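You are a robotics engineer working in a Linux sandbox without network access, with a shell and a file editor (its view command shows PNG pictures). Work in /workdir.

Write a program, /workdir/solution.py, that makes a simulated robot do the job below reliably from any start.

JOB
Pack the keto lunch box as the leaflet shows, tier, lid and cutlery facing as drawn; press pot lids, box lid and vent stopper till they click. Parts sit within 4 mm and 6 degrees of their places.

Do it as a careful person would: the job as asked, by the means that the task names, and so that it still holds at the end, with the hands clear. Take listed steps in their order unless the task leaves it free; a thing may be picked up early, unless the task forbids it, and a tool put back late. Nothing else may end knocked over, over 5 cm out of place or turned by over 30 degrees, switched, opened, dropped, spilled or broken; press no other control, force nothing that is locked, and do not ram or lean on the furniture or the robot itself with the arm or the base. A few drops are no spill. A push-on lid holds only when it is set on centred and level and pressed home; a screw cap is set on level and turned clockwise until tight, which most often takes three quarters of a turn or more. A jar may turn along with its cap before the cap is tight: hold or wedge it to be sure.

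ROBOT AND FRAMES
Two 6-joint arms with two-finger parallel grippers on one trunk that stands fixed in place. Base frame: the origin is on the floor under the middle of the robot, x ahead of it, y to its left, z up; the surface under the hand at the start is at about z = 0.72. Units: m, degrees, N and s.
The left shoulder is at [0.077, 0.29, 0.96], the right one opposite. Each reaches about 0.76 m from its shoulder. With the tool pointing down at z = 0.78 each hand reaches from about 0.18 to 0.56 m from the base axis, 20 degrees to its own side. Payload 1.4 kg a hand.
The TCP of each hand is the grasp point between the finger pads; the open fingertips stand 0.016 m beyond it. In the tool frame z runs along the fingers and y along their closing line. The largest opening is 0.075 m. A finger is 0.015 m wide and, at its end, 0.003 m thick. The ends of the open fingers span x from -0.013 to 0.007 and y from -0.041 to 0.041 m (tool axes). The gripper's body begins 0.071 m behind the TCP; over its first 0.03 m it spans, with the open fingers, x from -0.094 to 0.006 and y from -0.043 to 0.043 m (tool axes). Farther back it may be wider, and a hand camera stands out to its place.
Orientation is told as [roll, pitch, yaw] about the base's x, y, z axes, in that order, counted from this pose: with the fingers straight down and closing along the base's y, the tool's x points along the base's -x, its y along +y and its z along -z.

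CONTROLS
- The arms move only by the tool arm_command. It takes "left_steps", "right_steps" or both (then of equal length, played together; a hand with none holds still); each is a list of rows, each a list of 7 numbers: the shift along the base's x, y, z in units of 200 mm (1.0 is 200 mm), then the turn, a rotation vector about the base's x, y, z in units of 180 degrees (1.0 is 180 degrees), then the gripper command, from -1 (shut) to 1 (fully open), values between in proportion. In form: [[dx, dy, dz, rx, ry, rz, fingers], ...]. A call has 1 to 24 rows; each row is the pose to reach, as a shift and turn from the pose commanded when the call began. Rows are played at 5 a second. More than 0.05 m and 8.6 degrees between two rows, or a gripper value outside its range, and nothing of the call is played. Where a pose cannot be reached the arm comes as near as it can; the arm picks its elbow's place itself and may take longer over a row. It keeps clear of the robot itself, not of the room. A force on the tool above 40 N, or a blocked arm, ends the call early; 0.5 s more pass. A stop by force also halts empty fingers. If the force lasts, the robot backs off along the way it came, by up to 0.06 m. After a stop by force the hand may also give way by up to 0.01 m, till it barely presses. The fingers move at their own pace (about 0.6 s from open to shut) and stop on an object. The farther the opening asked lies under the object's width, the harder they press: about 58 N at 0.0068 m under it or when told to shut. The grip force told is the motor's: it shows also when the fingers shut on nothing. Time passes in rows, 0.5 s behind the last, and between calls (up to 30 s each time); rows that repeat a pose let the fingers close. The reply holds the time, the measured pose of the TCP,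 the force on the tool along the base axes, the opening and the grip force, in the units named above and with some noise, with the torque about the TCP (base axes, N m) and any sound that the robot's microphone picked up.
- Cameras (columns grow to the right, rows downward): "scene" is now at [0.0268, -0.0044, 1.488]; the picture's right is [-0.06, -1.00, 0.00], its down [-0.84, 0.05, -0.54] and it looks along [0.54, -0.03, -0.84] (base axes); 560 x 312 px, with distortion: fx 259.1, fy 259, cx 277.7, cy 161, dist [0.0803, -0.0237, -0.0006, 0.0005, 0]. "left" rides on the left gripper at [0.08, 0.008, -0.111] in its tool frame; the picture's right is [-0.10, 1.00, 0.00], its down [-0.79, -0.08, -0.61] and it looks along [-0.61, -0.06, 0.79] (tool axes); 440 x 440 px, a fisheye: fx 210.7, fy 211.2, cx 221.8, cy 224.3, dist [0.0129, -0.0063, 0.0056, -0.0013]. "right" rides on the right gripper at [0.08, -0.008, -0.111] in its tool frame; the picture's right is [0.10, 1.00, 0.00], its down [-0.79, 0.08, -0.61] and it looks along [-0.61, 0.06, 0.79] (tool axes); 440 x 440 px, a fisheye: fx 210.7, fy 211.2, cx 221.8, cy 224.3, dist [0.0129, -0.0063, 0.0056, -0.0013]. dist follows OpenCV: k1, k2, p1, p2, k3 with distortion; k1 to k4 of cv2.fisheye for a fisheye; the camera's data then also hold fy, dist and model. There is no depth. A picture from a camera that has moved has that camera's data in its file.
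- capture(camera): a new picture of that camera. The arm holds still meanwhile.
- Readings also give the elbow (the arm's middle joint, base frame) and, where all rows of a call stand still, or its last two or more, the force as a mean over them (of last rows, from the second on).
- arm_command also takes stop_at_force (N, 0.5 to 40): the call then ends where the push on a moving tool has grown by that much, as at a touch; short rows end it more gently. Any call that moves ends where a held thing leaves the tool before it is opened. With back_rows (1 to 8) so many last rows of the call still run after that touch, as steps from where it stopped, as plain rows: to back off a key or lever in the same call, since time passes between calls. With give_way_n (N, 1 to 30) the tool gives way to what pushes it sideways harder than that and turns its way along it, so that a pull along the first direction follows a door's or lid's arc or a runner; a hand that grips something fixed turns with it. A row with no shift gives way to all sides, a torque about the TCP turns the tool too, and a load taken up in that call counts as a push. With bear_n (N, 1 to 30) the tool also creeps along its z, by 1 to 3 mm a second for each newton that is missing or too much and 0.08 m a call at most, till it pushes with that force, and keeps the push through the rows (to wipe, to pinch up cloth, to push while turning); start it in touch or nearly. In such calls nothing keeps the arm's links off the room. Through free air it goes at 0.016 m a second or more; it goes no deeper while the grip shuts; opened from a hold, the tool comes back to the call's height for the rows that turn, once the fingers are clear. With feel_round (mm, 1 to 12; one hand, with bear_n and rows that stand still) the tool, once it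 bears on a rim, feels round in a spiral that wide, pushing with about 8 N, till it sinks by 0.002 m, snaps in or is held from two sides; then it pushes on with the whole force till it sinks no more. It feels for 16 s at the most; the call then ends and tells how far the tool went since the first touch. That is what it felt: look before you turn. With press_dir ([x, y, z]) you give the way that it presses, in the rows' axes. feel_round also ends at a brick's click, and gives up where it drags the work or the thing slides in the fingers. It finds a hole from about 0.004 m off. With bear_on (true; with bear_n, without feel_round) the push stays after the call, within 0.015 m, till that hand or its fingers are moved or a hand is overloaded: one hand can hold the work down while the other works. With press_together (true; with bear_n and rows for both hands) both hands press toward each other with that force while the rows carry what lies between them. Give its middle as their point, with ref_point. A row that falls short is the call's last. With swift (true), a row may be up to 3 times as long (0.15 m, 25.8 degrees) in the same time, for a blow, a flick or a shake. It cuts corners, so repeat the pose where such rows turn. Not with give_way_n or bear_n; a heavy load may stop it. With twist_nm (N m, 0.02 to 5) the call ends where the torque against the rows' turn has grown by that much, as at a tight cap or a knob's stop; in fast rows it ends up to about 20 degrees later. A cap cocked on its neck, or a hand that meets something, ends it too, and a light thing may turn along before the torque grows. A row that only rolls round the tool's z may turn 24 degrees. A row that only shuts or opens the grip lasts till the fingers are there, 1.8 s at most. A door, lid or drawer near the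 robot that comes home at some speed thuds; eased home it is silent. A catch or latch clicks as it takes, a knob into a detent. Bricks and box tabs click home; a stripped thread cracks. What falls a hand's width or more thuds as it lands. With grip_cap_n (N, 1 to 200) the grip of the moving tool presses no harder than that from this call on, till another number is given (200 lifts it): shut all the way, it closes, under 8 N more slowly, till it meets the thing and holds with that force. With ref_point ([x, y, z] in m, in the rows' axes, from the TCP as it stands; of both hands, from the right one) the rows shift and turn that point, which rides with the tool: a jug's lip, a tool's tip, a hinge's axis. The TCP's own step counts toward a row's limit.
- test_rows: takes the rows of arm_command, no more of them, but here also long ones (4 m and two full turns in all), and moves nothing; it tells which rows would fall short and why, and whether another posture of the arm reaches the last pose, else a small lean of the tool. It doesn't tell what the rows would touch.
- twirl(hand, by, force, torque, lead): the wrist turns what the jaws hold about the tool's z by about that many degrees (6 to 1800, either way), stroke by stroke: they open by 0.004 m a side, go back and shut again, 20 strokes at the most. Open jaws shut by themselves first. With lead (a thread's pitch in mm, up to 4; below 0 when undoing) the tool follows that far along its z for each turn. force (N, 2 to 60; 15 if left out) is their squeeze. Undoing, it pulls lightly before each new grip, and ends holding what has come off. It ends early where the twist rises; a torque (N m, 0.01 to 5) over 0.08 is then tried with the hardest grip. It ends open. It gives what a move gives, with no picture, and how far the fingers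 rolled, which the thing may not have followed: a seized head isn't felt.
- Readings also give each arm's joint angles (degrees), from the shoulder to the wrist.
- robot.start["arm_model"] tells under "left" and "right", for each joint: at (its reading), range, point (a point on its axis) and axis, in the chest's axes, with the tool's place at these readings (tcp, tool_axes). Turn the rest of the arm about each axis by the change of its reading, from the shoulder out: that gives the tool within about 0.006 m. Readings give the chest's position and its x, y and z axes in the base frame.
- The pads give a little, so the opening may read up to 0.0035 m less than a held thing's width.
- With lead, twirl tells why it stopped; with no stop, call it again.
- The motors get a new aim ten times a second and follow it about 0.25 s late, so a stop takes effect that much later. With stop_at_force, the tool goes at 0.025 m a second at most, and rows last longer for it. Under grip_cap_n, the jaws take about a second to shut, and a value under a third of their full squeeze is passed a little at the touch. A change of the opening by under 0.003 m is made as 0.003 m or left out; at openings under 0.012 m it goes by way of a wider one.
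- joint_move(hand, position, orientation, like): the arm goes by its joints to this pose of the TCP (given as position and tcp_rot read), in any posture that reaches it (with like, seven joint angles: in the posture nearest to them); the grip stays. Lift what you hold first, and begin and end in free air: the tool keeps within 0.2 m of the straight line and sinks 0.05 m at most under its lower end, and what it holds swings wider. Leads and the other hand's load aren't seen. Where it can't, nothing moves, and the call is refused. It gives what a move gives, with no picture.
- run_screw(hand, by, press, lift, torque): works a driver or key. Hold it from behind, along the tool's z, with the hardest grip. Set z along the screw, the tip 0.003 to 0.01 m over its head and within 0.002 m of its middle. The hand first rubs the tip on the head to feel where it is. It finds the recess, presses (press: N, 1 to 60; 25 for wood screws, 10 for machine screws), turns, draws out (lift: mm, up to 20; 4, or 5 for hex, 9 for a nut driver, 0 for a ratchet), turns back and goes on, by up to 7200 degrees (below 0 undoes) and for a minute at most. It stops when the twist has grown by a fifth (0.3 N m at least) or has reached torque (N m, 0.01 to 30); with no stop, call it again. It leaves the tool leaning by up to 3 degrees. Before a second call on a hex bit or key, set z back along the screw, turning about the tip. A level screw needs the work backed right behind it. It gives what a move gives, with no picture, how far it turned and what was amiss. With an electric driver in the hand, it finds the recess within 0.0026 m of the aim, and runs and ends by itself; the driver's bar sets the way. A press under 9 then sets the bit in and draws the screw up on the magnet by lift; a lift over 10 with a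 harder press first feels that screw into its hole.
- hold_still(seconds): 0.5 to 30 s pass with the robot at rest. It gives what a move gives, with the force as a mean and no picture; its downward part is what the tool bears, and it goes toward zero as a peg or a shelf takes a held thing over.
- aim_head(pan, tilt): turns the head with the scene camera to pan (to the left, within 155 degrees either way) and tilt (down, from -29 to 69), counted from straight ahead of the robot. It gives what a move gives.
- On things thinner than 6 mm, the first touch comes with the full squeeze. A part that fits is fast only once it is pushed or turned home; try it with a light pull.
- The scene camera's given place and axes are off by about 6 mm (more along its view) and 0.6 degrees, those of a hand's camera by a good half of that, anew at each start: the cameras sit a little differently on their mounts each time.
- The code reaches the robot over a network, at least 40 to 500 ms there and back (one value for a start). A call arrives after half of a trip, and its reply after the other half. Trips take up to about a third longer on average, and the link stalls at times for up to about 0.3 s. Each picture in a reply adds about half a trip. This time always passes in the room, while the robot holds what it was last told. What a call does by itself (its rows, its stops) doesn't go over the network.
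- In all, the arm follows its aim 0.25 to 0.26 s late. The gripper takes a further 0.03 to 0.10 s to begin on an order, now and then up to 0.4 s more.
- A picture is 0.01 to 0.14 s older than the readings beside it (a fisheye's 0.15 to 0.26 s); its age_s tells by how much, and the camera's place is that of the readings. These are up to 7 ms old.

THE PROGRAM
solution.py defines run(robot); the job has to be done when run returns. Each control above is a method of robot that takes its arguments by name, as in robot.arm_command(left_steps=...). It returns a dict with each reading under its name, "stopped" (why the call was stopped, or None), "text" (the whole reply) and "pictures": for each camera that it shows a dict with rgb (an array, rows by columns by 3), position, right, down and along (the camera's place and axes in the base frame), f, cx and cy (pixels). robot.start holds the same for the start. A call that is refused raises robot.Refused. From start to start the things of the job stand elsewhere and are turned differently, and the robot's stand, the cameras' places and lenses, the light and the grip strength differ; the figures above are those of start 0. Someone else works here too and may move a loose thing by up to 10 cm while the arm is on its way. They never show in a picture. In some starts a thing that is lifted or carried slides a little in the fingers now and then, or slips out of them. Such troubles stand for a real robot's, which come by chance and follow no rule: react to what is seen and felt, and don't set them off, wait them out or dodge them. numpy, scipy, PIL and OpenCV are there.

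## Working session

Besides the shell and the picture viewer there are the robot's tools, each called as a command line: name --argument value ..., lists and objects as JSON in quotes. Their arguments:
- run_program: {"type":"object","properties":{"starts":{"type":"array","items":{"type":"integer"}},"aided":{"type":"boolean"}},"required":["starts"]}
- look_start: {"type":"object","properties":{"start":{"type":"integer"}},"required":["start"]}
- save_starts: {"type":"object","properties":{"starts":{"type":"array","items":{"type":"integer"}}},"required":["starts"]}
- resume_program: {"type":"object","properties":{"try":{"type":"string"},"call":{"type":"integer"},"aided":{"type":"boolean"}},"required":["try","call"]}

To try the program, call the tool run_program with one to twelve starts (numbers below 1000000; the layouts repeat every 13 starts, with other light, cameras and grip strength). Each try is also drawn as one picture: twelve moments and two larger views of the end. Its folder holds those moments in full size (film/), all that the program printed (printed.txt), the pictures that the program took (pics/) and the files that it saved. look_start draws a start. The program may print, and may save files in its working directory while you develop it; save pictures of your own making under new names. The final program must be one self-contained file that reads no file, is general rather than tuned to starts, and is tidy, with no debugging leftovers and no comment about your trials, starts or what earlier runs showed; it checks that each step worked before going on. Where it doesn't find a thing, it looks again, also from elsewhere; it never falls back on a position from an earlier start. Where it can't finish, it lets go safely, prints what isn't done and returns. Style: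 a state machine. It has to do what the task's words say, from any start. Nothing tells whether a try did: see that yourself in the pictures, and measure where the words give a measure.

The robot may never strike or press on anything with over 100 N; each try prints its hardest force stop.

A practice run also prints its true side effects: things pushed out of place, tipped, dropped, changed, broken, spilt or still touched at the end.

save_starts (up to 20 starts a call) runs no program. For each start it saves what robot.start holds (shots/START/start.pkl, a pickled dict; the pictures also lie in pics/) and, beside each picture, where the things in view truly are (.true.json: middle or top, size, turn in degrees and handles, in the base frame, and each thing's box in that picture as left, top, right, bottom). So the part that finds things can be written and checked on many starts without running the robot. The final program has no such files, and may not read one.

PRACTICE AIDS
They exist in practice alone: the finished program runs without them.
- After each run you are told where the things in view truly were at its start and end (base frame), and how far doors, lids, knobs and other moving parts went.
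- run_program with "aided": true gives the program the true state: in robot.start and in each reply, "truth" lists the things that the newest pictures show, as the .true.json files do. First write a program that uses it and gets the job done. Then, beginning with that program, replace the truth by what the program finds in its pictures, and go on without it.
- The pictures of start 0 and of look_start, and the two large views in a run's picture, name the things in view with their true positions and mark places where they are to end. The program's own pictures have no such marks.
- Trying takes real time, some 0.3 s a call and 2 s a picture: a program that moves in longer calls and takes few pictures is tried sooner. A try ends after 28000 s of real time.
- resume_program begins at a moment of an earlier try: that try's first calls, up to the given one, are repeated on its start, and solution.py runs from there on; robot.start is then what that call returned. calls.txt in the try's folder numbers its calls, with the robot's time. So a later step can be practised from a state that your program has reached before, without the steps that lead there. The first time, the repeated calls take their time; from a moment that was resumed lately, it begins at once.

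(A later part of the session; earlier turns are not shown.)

```bash
cd /workdir && cat src/10_geom.py src/20_shape.py src/30_parts.py
```

```text
"""Packs the keto lunch box.

Every part is a model whose edges are fitted to the pictures. One Kalman filter holds the parts' poses and the
errors of the arms and cameras. A state machine takes the parts in the leaflet's order, and checks each step.
"""
import re
from types import SimpleNamespace

import cv2
import numpy as np
from scipy.linalg import block_diag
from scipy.spatial import ConvexHull
from scipy.spatial.transform import Rotation

MM = 0.001
DEG = np.pi / 180
X, Y, Z = np.eye(3)
TABLE = 0.72


# ---------------------------------------------------------------- poses

def rot(vector):
    """Rotation matrix of a rotation vector."""
    return cv2.Rodrigues(np.asarray(vector, float))[0]


def rotvec(matrix):
    return Rotation.from_matrix(matrix[:3, :3]).as_rotvec()


def pose(position=(0, 0, 0), rotation=None, yaw=0.0):
    T = np.eye(4)
    T[:3, :3] = rot(Z * yaw * DEG) if rotation is None else rotation
    T[:3, 3] = position
    return T


def inv(T):
    return pose(-T[:3, :3].T @ T[:3, 3], T[:3, :3].T)


def apply(T, points):
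    return np.asarray(points, float) @ T[:3, :3].T + T[:3, 3]


def twist(d):
    """The pose of a small shift d[:3] and turn d[3:]."""
    return pose(d[:3], rot(d[3:]))


def untwist(T):
    return np.r_[T[:3, 3], rotvec(T)]


def adjoint(T):
    R = T[:3, :3]
    return np.block([[R, np.cross(T[:3, 3], R.T).T], [0 * R, R]])


def shifted(T, shift):
    return pose(T[:3, 3] + shift, T[:3, :3])


def yaw_of(T):
    return np.arctan2(T[1, 0], T[0, 0]) / DEG


def tilt_of(T):
    return np.arccos(np.clip(T[2, 2], -1, 1)) / DEG


def wrap(angle, period=360):
    return (angle + period / 2) % period - period / 2


def norm(v):
    return np.linalg.norm(v, axis=-1)


def unit(v):
    return v / (norm(v)[..., None] + 1e-12)


def dot(a, b):
    return (a * b).sum(-1)


def tool(yaw, lean=0.0, roll=0.0):
    """Tool axes with the fingers down, their tips leaning by `lean` toward the heading `yaw`."""
    turn = Rotation.from_euler("xyz", [roll, -lean, yaw], degrees=True).as_matrix()
    return turn @ np.diag([-1.0, 1.0, -1.0])


def spread(flat, height=0.0, tilt=0.0, yaw=0.0):
    """Standard deviations of a pose, from millimetres and degrees."""
    return np.array([flat * MM, flat * MM, height * MM, tilt * DEG, tilt * DEG, yaw * DEG])
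# ---------------------------------------------------------------- shapes

COLOURS = dict(  # hue, saturation and its spread, brightness beside that of the table
    teal=(179, 0.55, 0.13, 0.60), yellow=(51, 0.65, 0.11, 1.15), lime=(72, 0.56, 0.10, 0.88),
    orange=(25, 0.66, 0.08, 1.18), red=(0, 0.71, 0.08, 0.90), blue=(207, 0.53, 0.09, 1.00),
    egg=(29, 0.46, 0.05, 0.88), wood=(37, 0.34, 0.05, 0.95), white=(44, 0.10, 0.06, 1.05),
    black=(0, 0.00, 0.06, 0.30), purple=(284, 0.34, 0.10, 0.44), pink=(350, 0.44, 0.09, 0.68),
    ochre=(46, 0.60, 0.13, 0.60))
COLOURS = {name: np.array([np.cos(hue * DEG), np.sin(hue * DEG), saturation, width, np.log(180 * brightness)])
           for name, (hue, saturation, width, brightness) in COLOURS.items()}


def tones(rgb, colour):
    """By how many spreads pixels differ from a colour in saturation, hue and brightness."""
    (r, g, b), (cos, sin, saturation, width, usual) = np.moveaxis(rgb, -1, 0), np.moveaxis(colour, -1, 0)
    top = rgb.max(-1) + 8
    u, v = (r - (g + b) / 2) / top, 0.866 * (g - b) / top
    return np.stack([(u * cos + v * sin - saturation) / width, (v * cos - u * sin) / 0.06,
                     (np.log(top) - usual) / 0.3], -1)


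class Shape:
    """A thing's edges, for fitting it to pictures, and its convex solids. It is built in millimetres."""

    def __init__(self, colour, step=5, period=180):
        self.colour = self.paint = COLOURS[colour]
        self.step, self.period = step, period  # the period is the turn after which it looks the same; 0 if round
        self.edges = np.zeros((0, 20))  # point, tangent, the two faces' normals, radius, inner, wall, colour
        self.rounds = np.zeros((0, 4))  # radius, height and normal of a turned surface
        self.solids = []
        self.corners = np.zeros((0, 3))

    def painted(self, colour):
        self.paint = COLOURS[colour]
        return self

    def add(self, points, tangent, first, second, radius=0.0, inner=False):
        """Adds edge points. One at the foot of a wall gets the number of the point over it: in poor light only one
        of the two shows."""
        count, E = len(points), self.edges
        wall = np.arange(len(E), len(E) + count)
        if np.all(first == -Z) and not inner:
            tops = np.flatnonzero(E[:, 8] == 1)
            turned = norm((second + 0 * points)[:, None] - E[tops, 9:12])
            wall = tops[(norm(points[:, None, :2] * MM - E[tops, :2]) + 0.02 * turned).argmin(1)]
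        columns = points * MM, tangent, first, second, [radius * MM, inner], wall[:, None], self.paint
        self.edges = np.vstack([E, np.hstack([v + np.zeros((count, 1)) for v in columns])])
        return self

    def steps(self, length):
        count = max(1, int(round(length / self.step)))
        return (np.arange(count) + 0.5) / count

    def line(self, a, b, first, second, **kind):
        a, b = np.array(a, float), np.array(b, float)
        return self.add(a + self.steps(norm(b - a))[:, None] * (b - a), unit(b - a), first, second, **kind)

    def solid(self, points):
        points = np.asarray(points, float) * MM
        planes = np.unique(ConvexHull(points).equations.round(6), axis=0)
        middle = (points.min(0) + points.max(0)) / 2
        self.solids.append((planes, middle, norm(points - middle).max()))
        self.corners = np.vstack([self.corners, points])
        self.low, self.high = self.corners.min(0), self.corners.max(0)
        self.middle, self.reach = (self.low + self.high) / 2, norm(self.high - self.low) / 2
        self.small = self.reach < 0.07
        return self

    def outline(self, sx, sy, corner):
        """Points and outward normals round a rectangle with rounded corners."""
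        points, normals = [], []
        for k in range(4):
            out, along = rot(Z * k * np.pi / 2).T[:2]
            a, b = ((sx, sy) if k % 2 == 0 else (sy, sx)) / np.array(2.0) - corner
            for t in self.steps(2 * b) if b > 0.5 else ():
                points.append(out * (a + corner) + along * b * (2 * t - 1))
                normals.append(out)
            for t in self.steps(corner * np.pi / 2) * np.pi / 2 if corner > 1 else ():
                normals.append(out * np.cos(t) + along * np.sin(t))
                points.append(out * a + along * b + corner * normals[-1])
        return np.array(points), np.array(normals)

    def loop(self, sx, sy, corner, z, at=(0, 0), up=1, out=1, radius=0.0, slope=0.0, **kind):
        """The edge between a level face (looking up or down) and a wall (looking out or in)."""
        points, normals = self.outline(sx, sy, corner)
        wall = unit(out * normals + slope * Z)
        points = points + [*at, z] - radius * (wall + up * Z)
        return self.add(points, np.cross(Z, normals), up * Z, wall, radius, **kind)

    def ring(self, r, z, **kind):
        return self.loop(2 * r, 2 * r, r, z, **kind)

    def posts(self, sx, sy, corner, z0, z1, at=(0, 0), **kind):
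        for i in (-1, 1):
            for j in (-1, 1):
                foot = at[0] + i * (sx / 2 - corner), at[1] + j * (sy / 2 - corner)
                self.line([*foot, z0], [*foot, z1], i * X, j * Y, radius=corner, **kind)
        return self

    def slab(self, sx, sy, z0, z1, at=(0, 0), corner=0.0, bevel=0.0):
        cut, edge = 0.6 * corner, 0.6 * bevel * (bevel > 1.5)
        return self.solid([(at[0] + i * (sx / 2 - a - inset), at[1] + j * (sy / 2 - b - inset), z)
                           for i in (-1, 1) for j in (-1, 1) for a, b in ((0, cut), (cut, 0))
                           for inset, z in ((edge, z0), (0, z0 + edge), (0, z1 - edge), (edge, z1))])

    def block(self, sx, sy, z0, z1, at=(0, 0), corner=0.0, bevel=0.0, foot=True, inner=False):
        self.loop(sx, sy, corner, z1, at, radius=bevel, inner=inner)
        if foot:
            self.loop(sx, sy, corner, z0, at, up=-1, radius=bevel, inner=inner)
        if not inner:
            self.posts(sx, sy, corner, z0 + bevel, z1 - bevel, at)
        return self.slab(sx, sy, z0, z1, at, corner, bevel)

    def collar(self, bore, r, z0, z1, at, **kind):
        for out, size in (-1, bore), (1, r):
            self.ring(size, z1, at=at, out=out, **kind).ring(size, z0, at=at, out=out, up=-1, **kind)
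        return self

    def plate(self, half, z0, z1):
        """A flat piece whose outline is the given line and its mirror image."""
        for side in (-1, 1):
            for (x0, y0), (x1, y1) in zip(half, half[1:]):
                wall = unit(np.array([y0 - y1, side * (x1 - x0), 0]))
                for z, up in (z1, Z), (z0, -Z):
                    self.line([x0, side * y0, z], [x1, side * y1, z], up, wall)
        return self.solid([(x, side * y, z) for x, y in half for side in (-1, 1) for z in (z0, z1)])

    def tub(self, sx, sy, corner, wall, z0, floor, z1, bevel):
        self.loop(sx, sy, corner, z1, radius=bevel).loop(sx, sy, corner, z0, up=-1, radius=bevel)
        self.posts(sx, sy, corner, z0, z1)
        for side in (-1, 1):
            self.slab(wall, sy - corner, z0, z1, (side * (sx - wall) / 2, 0))
            self.slab(sx - corner, wall, z0, z1, (0, side * (sy - wall) / 2))
        return self.slab(sx, sy, z0, floor, corner=corner)

    def turned(self, profile, hull):
        """A surface of revolution through the (radius, height) pairs, from the foot up, and a solid likewise."""
        profile = np.array(profile, float)
        for a, b in zip(profile, profile[1:]):
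            normal = unit(np.array([b[1] - a[1], a[0] - b[0]]))
            rows = [np.r_[(a + t * (b - a)) * MM, normal] for t in self.steps(norm(b - a))]
            self.rounds = np.vstack([self.rounds, rows])
        angles = np.arange(12) * np.pi / 6
        return self.solid([(r * np.cos(t), r * np.sin(t), z) for r, z in hull for t in angles])

    def cone(self, r0, r1, z0, z1, bevel=0.0):
        slope, edge = (r0 - r1) / (z1 - z0), 0.6 * bevel * (bevel > 1.5)
        self.ring(r1, z1, slope=slope, radius=bevel).ring(r0, z0, up=-1, slope=slope, radius=bevel)
        hull = (r0 - edge, z0), (r0, z0 + edge), (r1, z1 - edge), (r1 - edge, z1)
        return self.turned([(r0, z0 + bevel), (r1, z1 - bevel)], hull)

    def contour(self, eye):
        """Points and tangents of all edges, the way out of the thing at each (or to the lit side, at an inner
        edge), its colour, its wall's number, whether it is an inner edge, whether it is on the outline, and whether it
        shows from `eye`."""
        E = self.edges
        point, tangent, first, second, radius = E[:, :3], E[:, 3:6], E[:, 6:9], E[:, 9:12], E[:, 12:13]
        view = eye - point
        view -= dot(view, tangent)[:, None] * tangent
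        faces = np.c_[dot(view, first), dot(view, second)] > radius
        rim, inner = faces[:, 0] != faces[:, 1], E[:, 13] > 0
        across = np.cross(tangent, unit(view))
        across *= np.sign(dot(across, np.where((rim | inner)[:, None], first + second, second)))[:, None]
        out = np.where(rim[:, None], across + view * radius / dot(view, view)[:, None], 0.3 * first + second)
        across *= np.where(inner & (first[:, 2] * dot(across, second) > 0), -1, 1)[:, None]
        found = [(point + radius * unit(out), tangent, across, E[:, 15:], E[:, 14].astype(int), inner, rim & ~inner,
                  rim | (faces.all(1) & (inner | (first[:, 2] == 1))))]
        r, z, nr, nz = self.rounds.T
        cosine = (nr * r + nz * (z - eye[2])) / (nr * np.hypot(*eye[:2]) + 1e-12)
        for side in (-1, 1) if len(r) else ():
            angle = np.arctan2(eye[1], eye[0]) + side * np.arccos(np.clip(cosine, -1, 1))
            c, s = np.cos(angle), np.sin(angle)
            point, normal = np.c_[r * c, r * s, z], np.c_[nr * c, nr * s, nz]
            found.append((point, unit(np.cross(normal, eye - point)), normal, np.tile(self.colour, (len(r), 1)),
                          len(E) + 2 * np.arange(len(r)) + (side > 0), r < 0, r > 0, abs(cosine) < 1))
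        return [np.concatenate(column) for column in zip(*found)]

    def hides(self, eye, points, margin=0.0):
        """Which of the points lie behind this shape, grown by `margin`."""
        hidden = np.zeros(len(points), bool)
        rays = points - eye
        lengths = dot(rays, rays)
        for planes, middle, reach in self.solids:
            nearest = np.clip(rays @ (middle - eye) / lengths, 0, 1)[:, None] * rays + eye - middle
            near = np.flatnonzero((dot(nearest, nearest) < (reach + max(0, 2 * margin)) ** 2) & ~hidden)
            if len(near):
                rate = rays[near] @ planes[:, :3].T
                when = (margin - planes[:, 3] - planes[:, :3] @ eye) / np.where(abs(rate) < 1e-12, 1e-12, rate)
                enter = np.where(rate <= -1e-12, when, 0).max(1)
                hidden[near] = enter < np.where(rate > -1e-12, when, 1).min(1).clip(max=1)
        return hidden

    def gap(self, points):
        """How far the nearest of the points stays off this shape, or a little less."""
        return min((points @ planes[:, :3].T + planes[:, 3]).max(1).min() for planes, _, _ in self.solids)
# ---------------------------------------------------------------- the parts

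def finger_shape(side):
    shape = Shape("black", 3)
    inner = np.array([(4.9, -1, 13.3), (-7.4, -1.1, 8.4), (-37.6, 0.9, -22.6), (-50, 2, -35)]) * [1, side, 1]
    outer = np.array([(7.3, 1.6, 14), (6.8, 6.7, -12.6), (7.1, 14.6, -32.6), (7.2, 21.3, -48.6)]) * [1, side, 1]
    for i in range(3):
        shape.line(inner[i], inner[i + 1], -side * Y, unit(Z - X))
        shape.line(outer[i], outer[i + 1], X, unit(side * Y + 0.4 * Z))
    shape.line(inner[0], outer[0], X, Z)
    knuckle = [(-27, 0, -12.6), (-27, side * 4, -12.6), (7, 0, -12.6), outer[1]]
    shape.solid([inner[0], inner[1], outer[0]] + knuckle)
    return shape.solid(knuckle + [outer[3]] + [(x, side * y, -70) for x in (7, -80) for y in (2, 23)])


def box_shape():
    shape = Shape("teal", period=360).tub(245.5, 155.5, 10.5, 3, 0, 4, 71.6, 0.9)
    shape.loop(239.4, 150, 7.3, 71.6, out=-1, inner=True)
    for side in (-1, 1):
        shape.collar(20.5, 24.5, 4, 9, (-80.2, 35.6 * side), inner=True)
    shape.painted("white")
    for side in (-1, 1):
        shape.line([-31, -78, 35.1 + 10.5 * side], [31, -78, 35.1 + 10.5 * side], -Y, Y + 1e-3 * side * Z)
    return shape


def tier_shape():
    shape = Shape("white", period=360).tub(246, 156, 10.7, 3, 5.6, 8.7, 48, 0.9)
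    for x, colour in (-78, "purple"), (0, "pink"), (78, "yellow"):
        shape.painted(colour).collar(20, 24.8, 8.7, 12.5, (x, 0))
    return shape


def lid_shape():
    shape = Shape("teal", period=360).block(246, 155.8, 6, 8.6, corner=11, bevel=0.7)
    shape.block(58.6, 12, 8.6, 27.4, inner=True).collar(6.6, 10.7, 8.6, 15.1, (96, 0), inner=True)
    shape.slab(20, 20, 8.6, 15.1, (96, 0), 10)
    for y in (-46, 46):
        for side in (-1, 1):
            shape.block(2.3, 13.2, 8.6, 20, (69 * side, y), inner=True)
            for x in (-52, 8):
                shape.block(5.3, 2.8, 8.6, 22, (x, y + 8.3 * side), inner=True)
    return shape


def cradle_shape():
    shape = Shape("yellow", 4).block(66, 136, 0, 12, bevel=0.5).block(39, 5, 12, 48, bevel=0.5, foot=False)
    return shape.ring(16.4, 12, at=(0, -36), out=-1).ring(16.4, 12, at=(0, 36), out=-1)


def egg_shape():
    t = np.linspace(0.25, np.pi, 30)
    profile = np.c_[21.5 * np.sin(t), 24.4 - np.cos(t) * np.where(t < np.pi / 2, 23.6, 31.2)]
    return Shape("egg", 3, 0).turned(profile, [*profile[::5], profile[-1]])


def cutlery_shape(colour, head, z0, z1):
    return Shape(colour, 3, 360).plate([(-64.4, 0), (-64.4, 5.2), (21, 5.2)], 1, 7.4).plate(head, z0, z1)


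def cup_shape(colour):
    return Shape(colour, 3, 0).cone(18, 26, 0, 28, 0.9)


BOWL = np.linspace(0.4, np.pi, 16)
SHAPES = {
    "box": box_shape(), "lid": lid_shape(), "tier": tier_shape(), "cradle": cradle_shape(),
    "ice pack": Shape("blue", 4).block(50, 135, 0, 18, corner=6, bevel=5),
    "divider": Shape("lime", 4).block(148, 3, 0, 54, bevel=1.4).block(34, 3, 54, 60, bevel=1.4, foot=False),
    "fork": cutlery_shape("lime", [(19, 5), (32, 12.2), (65, 10.8)], 4.5, 4.5 + 0.5),
    "spoon": cutlery_shape("orange", np.c_[42.7 - 22.4 * np.cos(BOWL), 14.5 * np.sin(BOWL)], 6.6, 6.6 + 0.5),
    "pot": Shape("white", 3, 0).cone(19.9, 22, 0, 40, 0.2),
    "pot lid": Shape("orange", 3, 0).cone(24.6, 24.6, 0, 10, 0.5),
    "egg": egg_shape(),
    "cheese": Shape("red", 3, 0).cone(22, 22, 0, 18.2, 3.6),
    "olive cup": cup_shape("pink"), "almond cup": cup_shape("purple"), "blueberry cup": cup_shape("ochre"),
    "stopper": Shape("yellow", 2, 0).cone(10.7, 10.7, 6.8, 17.2, 0.8).slab(10, 10, 0, 6.8, corner=5)}
```

```bash
cd /workdir && cat src/40_picture.py src/50_belief.py
```

```text
# ---------------------------------------------------------------- pictures

class Picture:
    def __init__(self, data, light=1.0):
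        self.fisheye = data["model"] == "fisheye"
        self.focal = np.array([data["f"], data["fy"]], float)
        self.centre = np.array([data["cx"], data["cy"]], float)
        self.dist = np.array(data["dist"], float)
        u, _, v = np.linalg.svd(np.array([data["right"], data["down"], data["along"]]).T)
        self.camera = pose(data["position"], u @ v)
        self.rgb = np.minimum(data["rgb"] / np.float32(light), np.float32(255 / np.max(light)))

    def project(self, points):
        """Pixels of points given in the camera's frame."""
        k = self.dist
        if self.fisheye:
            r = np.hypot(points[..., 0], points[..., 1])[..., None] + 1e-12
            t = np.arctan2(r, points[..., 2:]).clip(max=1.4)
            flat = points[..., :2] / r * t * (1 + t**2 * (k[0] + t**2 * (k[1] + t**2 * (k[2] + t**2 * k[3]))))
        else:
            flat = (points[..., :2] / points[..., 2:].clip(min=1e-3)).clip(-1.6, 1.6)
            r2 = dot(flat, flat)[..., None]
            flat = (flat * (1 + r2 * (k[0] + r2 * (k[1] + r2 * k[4])) + 2 * (flat @ k[[3, 2]])[..., None])
                    + r2 * k[[3, 2]])
        return flat * self.focal + self.centre

    def slopes(self, points):
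        pixels = self.project(points)
        return pixels, np.stack([self.project(points + 1e-5 * axis) - pixels for axis in (X, Y, Z)], -1) * 1e5

    def shows(self, pixels):
        """Whether pixels lie in the picture and, in a hand's picture, off the gripper's body."""
        inside = ((pixels > 3) & (pixels < np.array(self.rgb.shape[1::-1]) - 4)).all(-1)
        if self.fisheye:
            inside &= (norm(pixels - 220) < 222) & (pixels[..., 1] < 400)
            inside &= (pixels[..., 1] < 280) | (abs(pixels[..., 0] - 222) > 130)
        return inside

    def sample(self, pixels):
        pixels = pixels.astype(np.float32)
        return cv2.remap(self.rgb, pixels[..., 0], pixels[..., 1], cv2.INTER_CUBIC,
                         borderMode=cv2.BORDER_REPLICATE).clip(0)

    def table_light(self):
        """How bright the table is in red, green and blue, beside its usual look."""
        points = apply(inv(self.camera), np.mgrid[0.25:0.7:60j, -0.6:0.55:150j, TABLE:TABLE:1j].reshape(3, -1).T)
        pixels = self.project(points)
        rgb = self.sample(pixels[None, self.shows(pixels) & (points[:, 2] > 0)])[0] + 1
        bright, cast = rgb.max(1), np.ones(3)
        clear = (bright > 0.6 * np.percentile(bright, 80)) & (bright < 245)
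        for limit in 4, 3, 2.5:
            wood = norm(tones(rgb / cast, COLOURS["wood"])[:, :2]) < limit
            cast = np.median((rgb / rgb[:, 1:2])[wood & clear], 0) / [1.16, 1, 0.75]
        return cast * np.percentile((rgb / cast)[wood].max(1), 70) / 185

    def edges_near(self, rim, shaded, reach):
        """The five offsets along each of a rim's normals that look most like the edge of a thing of that colour,
        with scores. In the hand's shade any edge counts a little."""
        offsets = np.arange(-reach - 3, reach + 3.1, 0.5)
        lines = rim.pixel[:, None] + offsets[:, None] * rim.normal[:, None]
        aside = (rim.normal[:, ::-1] * [1, -1])[:, None]
        rgb = (self.sample(lines - 1.2 * aside) + self.sample(lines) + self.sample(lines + 1.2 * aside)) / 3
        step = norm(rgb[:, 7:-5] + rgb[:, 8:-4] - rgb[:, 5:-7] - rgb[:, 4:-8]) / 3
        bright = rgb.sum(-1) + 3
        contrast = step / (0.02 * bright[:, 6:-6] + 4)
        unlike = norm(tones(rgb, rim.colour[:, None]))
        within, beyond = unlike[:, 2:-10], unlike[:, 10:-2]
        own = 1 / (1 + (within / 3) ** 4)
        lit = bright[:, 8:-4] > bright[:, 4:-8]
        gate = np.where(rim.inner[:, None], 0.5 * lit * own / (1 + (beyond / 3) ** 4),
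                        own * (0.1 + np.clip((beyond - within) / 1.5, -0.1, 0.9)))
        gate = np.maximum(gate, 0.25 * (shaded & ~rim.inner)[:, None])
        a, b, c = step[:, :-2], step[:, 1:-1], step[:, 2:]
        score = ((b >= a) & (b > c)) * (gate * contrast**2 / (0.25 + contrast**2))[:, 1:-1]
        bleed = 0.5 * (bright[:, 3:-11] - bright[:, 11:-3]) / (bright[:, 3:-11] + bright[:, 11:-3])
        bleed -= 0.13 * ~rim.inner[:, None]
        place = offsets[7:-7] + 0.25 * ((c - a) / (2 * b - a - c + 1e-6)).clip(-1, 1) - bleed
        best = np.argsort(-score, axis=1)[:, :5]
        return np.take_along_axis(place, best, 1), np.take_along_axis(score, best, 1)

    def outlines(self, shapes, placings, wanted):
        """The unhidden edge points of the wanted shapes, which stand at the given poses in the camera's frame,
        and how each moves in the picture as its shape moves."""
        rows = []
        for i in wanted:
            T = placings[i]
            point, tangent, out, colour, wall, inner, outline, shows = shapes[i].contour(inv(T)[:3, 3])
            seen = apply(T, point)
            keep = np.flatnonzero(shows & self.shows(self.project(seen)) & (seen[:, 2] > 0.02))
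            pixels, slopes = self.slopes(seen[keep])
            slopes = slopes @ T[:3, :3]
            normal = unit(np.einsum("nij,nj->ni", slopes, tangent[keep])[:, ::-1] * [1, -1])
            gain = np.einsum("ni,nij->nj", normal, slopes)
            side = np.where(dot(gain, out[keep]) < 0, -1, 1)[:, None]
            probe = seen[keep] - 2 * MM * unit(seen[keep]) + 0.7 * MM * out[keep] @ T[:3, :3].T
            rows.append((np.full(len(keep), i), 10000 * i + wall[keep], probe, pixels, normal * side, colour[keep],
                         inner[keep], outline[keep], side * np.c_[gain, np.cross(point[keep], gain)]))
        columns = [np.concatenate(column) for column in zip(*rows)]
        free = np.ones(len(columns[0]), bool)
        for i, (shape, T) in enumerate(zip(shapes, placings)):
            margin = np.where(i in wanted, -0.3 * MM, 2 * MM)
            free[free] = ~shape.hides(inv(T)[:3, 3], apply(inv(T), columns[2][free]), margin)
        names = "owner", "wall", "point", "pixel", "normal", "colour", "inner", "outline", "gain"
        return SimpleNamespace(**{name: column[free] for name, column in zip(names, columns)})

    def search(self, eye, shape, floor, area):
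        """Scores and poses, best first, at which an upright shape's outline parts its colour from other colours."""
        step = np.clip(shape.reach / 12, 2.5 * MM, 10 * MM)
        spots = np.mgrid[area[0]:area[1]:step, area[2]:area[3]:step].reshape(2, -1).T
        spots = np.c_[spots, np.full(len(spots), floor)]
        seen = apply(inv(eye), spots + shape.middle[2] * Z)
        pixels = self.project(seen)
        keep = self.shows(pixels) & (seen[:, 2] > 0.05) & (norm(seen) < (0.4 if shape.small else 2))
        if not keep.any():
            return []
        spots, pixels, seen = spots[keep], pixels[keep], seen[keep]
        tone = tones(cv2.GaussianBlur(self.rgb, (3, 3), 0.5), shape.colour).astype(np.float32)
        width = np.median(shape.high - shape.low) * self.focal[0] / np.median(norm(seen))
        cover = cv2.blur((norm(tone) < 3.5).astype(np.float32), (int(width) + 2,) * 2)
        keep = cover[tuple(pixels[:, ::-1].astype(int).T)] > 0.1 + 3 * shape.reach
        spots, pixels = spots[keep], pixels[keep]
        tiles = np.floor(spots[:, :2] / 0.08) @ [1000, 1]
        turns = max(1, int(shape.period * DEG * shape.reach / (2 * step)))
        best, yaws = np.zeros(len(spots)), np.zeros(len(spots))
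        for tile in np.unique(tiles):
            members = np.flatnonzero(tiles == tile)
            for yaw in np.arange(turns) * shape.period / turns:
                T = inv(eye) @ pose(spots[members].mean(0), yaw=yaw)
                rim = self.outlines([shape], [T], [0])
                keep = rim.outline & (rim.colour == shape.colour).all(1)
                keep &= ~shape.hides(inv(T)[:3, 3], apply(inv(T), 3 * rim.point), -0.3 * MM)
                keep = np.flatnonzero(keep)[::max(1, keep.sum() // 40)]
                if len(keep) < 8:
                    continue
                inset = max(1.4, 0.7 * step * self.focal[0] / norm(T[:3, 3])) * rim.normal[keep]
                at = pixels[members, None] + rim.pixel[keep] - self.project(apply(T, shape.middle[2] * Z))
                inside, outside = (cv2.remap(tone, (at + k * inset).astype(np.float32), None, cv2.INTER_LINEAR)
                                   for k in (-1, 1.3))
                own = np.median(inside, 1)[:, None]
                parted = np.clip((norm(outside - own) - norm(inside - own)) / 2, -0.3, 1) * (norm(inside) < 4.5)
                score = parted.mean(1) / (1 + (norm(own[:, 0]) / 5) ** 2)
                yaws[members[score > best[members]]] = yaw
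                best[members] = np.maximum(best[members], score)
        found = []
        while len(found) < 8 and len(best) and best.max() > 0.2:
            i = best.argmax()
            found.append((best[i], pose(spots[i], yaw=yaws[i])))
            best[norm(spots - spots[i]) < 0.03] = 0
        return found
# ---------------------------------------------------------------- belief

PINCH = np.array([2, 0, 10]) * MM  # the point between the fingertips, in the tool's frame
COMPASS = np.array([np.cos(np.arange(8) * np.pi / 8), np.sin(np.arange(8) * np.pi / 8)])


class Frame:
    """An uncertain pose that rides on another frame, or on the room."""

    def __init__(self, belief, parent, local, sigmas):
        self.belief, self.parent, self.local = belief, parent, local
        self.index = slice(len(belief.cov), len(belief.cov) + len(sigmas))
        belief.cov = block_diag(belief.cov, np.diag(np.square(sigmas)))
        belief.frames.append(self)

    @property
    def pose(self):
        return self.parent.pose @ self.local if self.parent else self.local

    @property
    def position(self):
        return self.pose[:3, 3]

    def rides(self, other):
        return self is other or (self.parent is not None and self.parent.rides(other))

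    def jacobian(self):
        J = self.parent.jacobian() if self.parent else np.zeros((6, len(self.belief.cov)))
        J[:, self.index] = adjoint(self.pose)
        return J

    def jacobian_from(self, other):
        return adjoint(inv(self.pose)) @ (self.jacobian() - (other.jacobian() if other else 0))

    def doubt(self, other=None):
        """Standard deviations of this pose as seen from another frame."""
        J = self.jacobian_from(other)
        return np.sqrt(dot(J @ self.belief.cov, J).clip(0))

    def correct(self, step):
        self.local = self.local @ twist(step)

    def loosen(self, variance):
        self.belief.cov[self.index, self.index] += variance

    def forget(self, keep=np.zeros(6)):
        self.belief.cov[self.index] *= keep[:, None]
        self.belief.cov[:, self.index] *= keep

    def put(self, parent, local, sigmas):
        self.parent, self.local = parent, local
        self.forget()
        self.loosen(np.diag(np.square(sigmas)))

    def assume(self, local, sigmas, about=np.eye(4)):
        """Takes in that the frame's pose on its parent is about this one; the sigmas count at the pose `about`."""
        back, weight = adjoint(inv(about)), np.diag(np.square(1 / sigmas))
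        miss = back @ untwist(inv(self.local) @ local)
        self.belief.update(back @ self.jacobian_from(self.parent), weight, weight @ miss)

    def hang(self, parent, turn=np.eye(4)):
        """Lets the frame ride on another from now on, with its own axes turned so."""
        change = np.eye(len(self.belief.cov))
        change[self.index] = adjoint(inv(turn)) @ self.jacobian_from(parent)
        self.belief.cov = change @ self.belief.cov @ change.T
        self.parent, self.local = parent, (inv(parent.pose) @ self.pose if parent else self.pose) @ turn


class Thing(Frame):
    def __init__(self, belief, name, shape):
        super().__init__(belief, None, np.eye(4), np.zeros(6))
        self.name, self.shape = name, shape
        self.known, self.held, self.strikes = False, False, 0
        self.shown = 0  # its outline's points in the last picture
        self.match = 0.0  # the share of them that fitted, on its worst sides
        self.support = 0.0  # how many of all its edge points fitted
        self.freedom = self.loose()  # how it may move by itself
        self.props, self.floor = [], 0.0  # how it may stand propped up over its floor, just after it was let go

    @property
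    def seen(self):
        return self.shown >= 10 and self.match > 0.35

    def variance(self, flat, height=0.0, tilt=0.0, yaw=0.0):
        """The variance of a move about the thing's middle, given in millimetres and degrees."""
        turns = np.array([1, 1, self.shape.period > 0]) * min(1, 0.08 / self.shape.reach)
        root = adjoint(pose(self.shape.middle)) * spread(flat, height, tilt, yaw) * np.r_[1, 1, 1, turns]
        return root @ root.T

    def loose(self):
        """The variance of a move on a level top, or in a rack."""
        uneven, lean = 0.25 * (self.parent is None), 3 * DEG * (self.name == "divider")
        return self.variance(4, uneven, uneven, 3) + np.diag(np.r_[0, 0, 0, lean, 0, 0] ** 2)

    def lift(self, place):
        """How high the highest point of the thing's foot stands over a place."""
        foot = self.shape.corners * [1, 1, 0]
        return (apply(self.pose, foot)[:, 2] - apply(place, foot)[:, 2]).max()

    def levelled(self, point):
        """The thing's pose, set upright about one of its points unless it clearly leans."""
        upright = pose(apply(self.pose, point), yaw=yaw_of(self.pose)) @ pose(-point)
        return upright if tilt_of(self.pose) < 5 else self.pose

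    def settle(self, height, may_tip):
        """Takes in that the thing, once let go, has most likely come to rest level at that height."""
        level = pose([*apply(self.local, self.shape.middle[2] / 2 * Z)[:2], height], yaw=yaw_of(self.local))
        foot = self.shape.corners[self.shape.corners[:, 2] < self.shape.low[2] + 4 * MM]
        props = [untwist(inv(level) @ self.local)]
        for way in X, Y, -X, -Y:
            edge = (foot @ way).max()
            props.append(adjoint(pose(edge * way))[:, 3:] @ np.cross(Z, way) * min(2.5 * MM / edge, 6 * DEG))
        self.local, self.props, self.floor = level, props if may_tip else [], height + self.shape.low[2]
        self.forget(np.array([1, 1, 0, 0, 0, 1]))
        self.loosen(self.variance(1, 0.25, 0.25, 0.7))

    def moves(self):
        """The ways in which the thing may have moved: how unlikely each is, its variance, and whether it tips."""
        slides = [(2.5 * np.sqrt(size) + 1.5 * (size > 0), size**2 * self.freedom, False) for size in (0, 0.4, 1, 3)]
        return slides + [(6, 0.3 * self.freedom + np.outer(prop, prop), True) for prop in self.props]

    def sinks(self, move):
        return apply(self.local @ twist(move), self.shape.corners)[:, 2].min() < self.floor - 1 * MM

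    def clamp(self, arm, grasp):
        """Takes in that the fingers have centred the thing, which can now slip only along their pads."""
        across = grasp[:3, 1]
        pinch = pose(apply(grasp, PINCH), np.array([np.cross(across, Z), across, Z]).T)
        free, keyed = 1e3, self.shape.period > 0
        self.hang(arm)
        self.loosen(self.variance(2 if keyed else 0.7, 0.2, 0.5, 2))
        root = adjoint(pinch) * [0, 3 * MM, 0, 4 * DEG * keyed, 0, 4 * DEG * keyed]
        self.loosen(root @ root.T)
        self.assume(inv(grasp), np.array([free, 0.4 * MM, free, 0.6 * DEG, free, 0.4 * DEG if keyed else free]), pinch)
        root = adjoint(pinch) * [3 * MM, 0.3 * MM, 3 * MM, 0.4 * DEG, 4 * DEG, 0.4 * DEG]
        self.held, self.freedom, self.props = True, root @ root.T, []

    def unclamp(self, base):
        self.hang(base)
        self.held, self.freedom = False, self.loose()


class Belief:
    """One Gaussian over the errors of all frames."""

    def __init__(self):
        self.frames, self.cov = [], np.zeros((0, 0))

    def gain(self, slopes, weight):
        shared = self.cov @ slopes.T
        return shared @ np.linalg.inv(np.eye(len(weight)) + weight @ slopes @ shared)

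    def update(self, slopes, weight, pull):
        """Takes in a measurement of `slopes @ errors`, given in information form."""
        gain = self.gain(slopes, weight)
        for frame in self.frames:
            frame.correct(gain[frame.index] @ pull)
        self.cov = self.cov - gain @ weight @ (slopes @ self.cov)
        self.cov = (self.cov + self.cov.T) / 2

    def fit(self, picture, camera, things, blockers):
        """Fits the things to the picture's edges, from coarse to fine. Gives what the edges tell about their poses
        in the camera's frame, the edges' mean log likelihood, and how unlikely those poses were."""
        shapes = [thing.shape for thing in things + blockers]
        believed = [inv(camera.pose) @ thing.pose for thing in things + blockers]
        slopes = np.vstack([thing.jacobian_from(camera) for thing in things])
        blur = np.concatenate([spread(1.5, 2.5, 1, 1) * (0.05 + norm(T[:3, 3])) for T in believed[:len(things)]])
        prior = slopes @ self.cov @ slopes.T + np.diag(blur**2)
        change = np.zeros((len(things), 6))
        for thing in things:
            thing.shown, thing.match, thing.support = 0, 0.0, 0.0
        for widths in ((1.4, 1.0, 0.7, 0.5), (0.4, 0.28, 0.2), (0.1, 0.05, 0.0)):
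            placings = [T @ twist(d) for T, d in zip(believed, change)] + believed[len(things):]
            rim = picture.outlines(shapes, placings, range(len(things)))
            if len(rim.owner) < 10:
                return None
            gain = np.zeros((len(rim.owner), len(things), 6))
            gain[np.arange(len(gain)), rim.owner] = rim.gain
            gain = gain.reshape(len(gain), -1)
            doubt = np.sqrt(dot(gain @ prior, gain))
            reach = int(np.clip(2.5 * widths[0] * np.percentile(doubt, 98) + 3, 4, 30))
            places, scores = picture.edges_near(rim, np.array([thing.held for thing in things])[rim.owner], reach)
            places = places + (gain @ change.ravel())[:, None]
            wall = np.unique(rim.wall, return_inverse=True)[1]
            for width in np.repeat(widths, 2):
                sigma = np.hypot(width * doubt, 0.9)
                bell = np.exp(-0.5 * ((places - (gain @ change.ravel())[:, None]) / sigma[:, None]) ** 2)
                near = scores * bell
                total = np.bincount(wall, near.sum(1))
                share = near.sum(1) / (total[wall] + 0.08)
                weighted = gain.T * (0.6 * share / sigma**2)
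                weight, pull = weighted @ gain, weighted @ (dot(near, places) / (near.sum(1) + 1e-9))
                change = np.linalg.solve(np.eye(len(pull)) + prior @ weight, prior @ pull).reshape(-1, 6)
        for i, thing in enumerate(things):
            own = (rim.owner == i) & rim.outline
            thing.shown, thing.support = own.sum(), share[rim.owner == i].sum()
            fitted, facing = (total / (total + 0.08))[wall[own]], (rim.normal[own] @ COMPASS) ** 4
            thing.match = ((fitted @ facing + 2 * fitted.sum() / max(1, own.sum())) / (facing.sum(0) + 2)).min()
        trusted = np.repeat([thing.seen for thing in things], 6)
        weight = weight * np.outer(trusted, trusted)
        soften = np.linalg.inv(np.eye(len(weight)) + weight * blur**2)
        best = np.zeros(len(total))
        np.maximum.at(best, wall, (bell * scores / (scores + 0.08)).max(1))
        likeness = np.log(0.1 + best).mean()
        surprise = (change.ravel() @ np.linalg.solve(prior, change.ravel())
                    + np.linalg.slogdet(np.eye(len(weight)) + prior @ soften @ weight)[1]) / 2
        return SimpleNamespace(slopes=slopes, weight=soften @ weight, pull=soften @ (pull * trusted), count=len(best),
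                               change=change, likeness=likeness, surprise=surprise)

    def observe(self, picture, camera, things, blockers):
        """Corrects all frames by the things that fit the picture."""
        fit = things and self.fit(picture, camera, things, blockers)
        if fit:
            self.update(fit.slopes, fit.weight, fit.pull)
```

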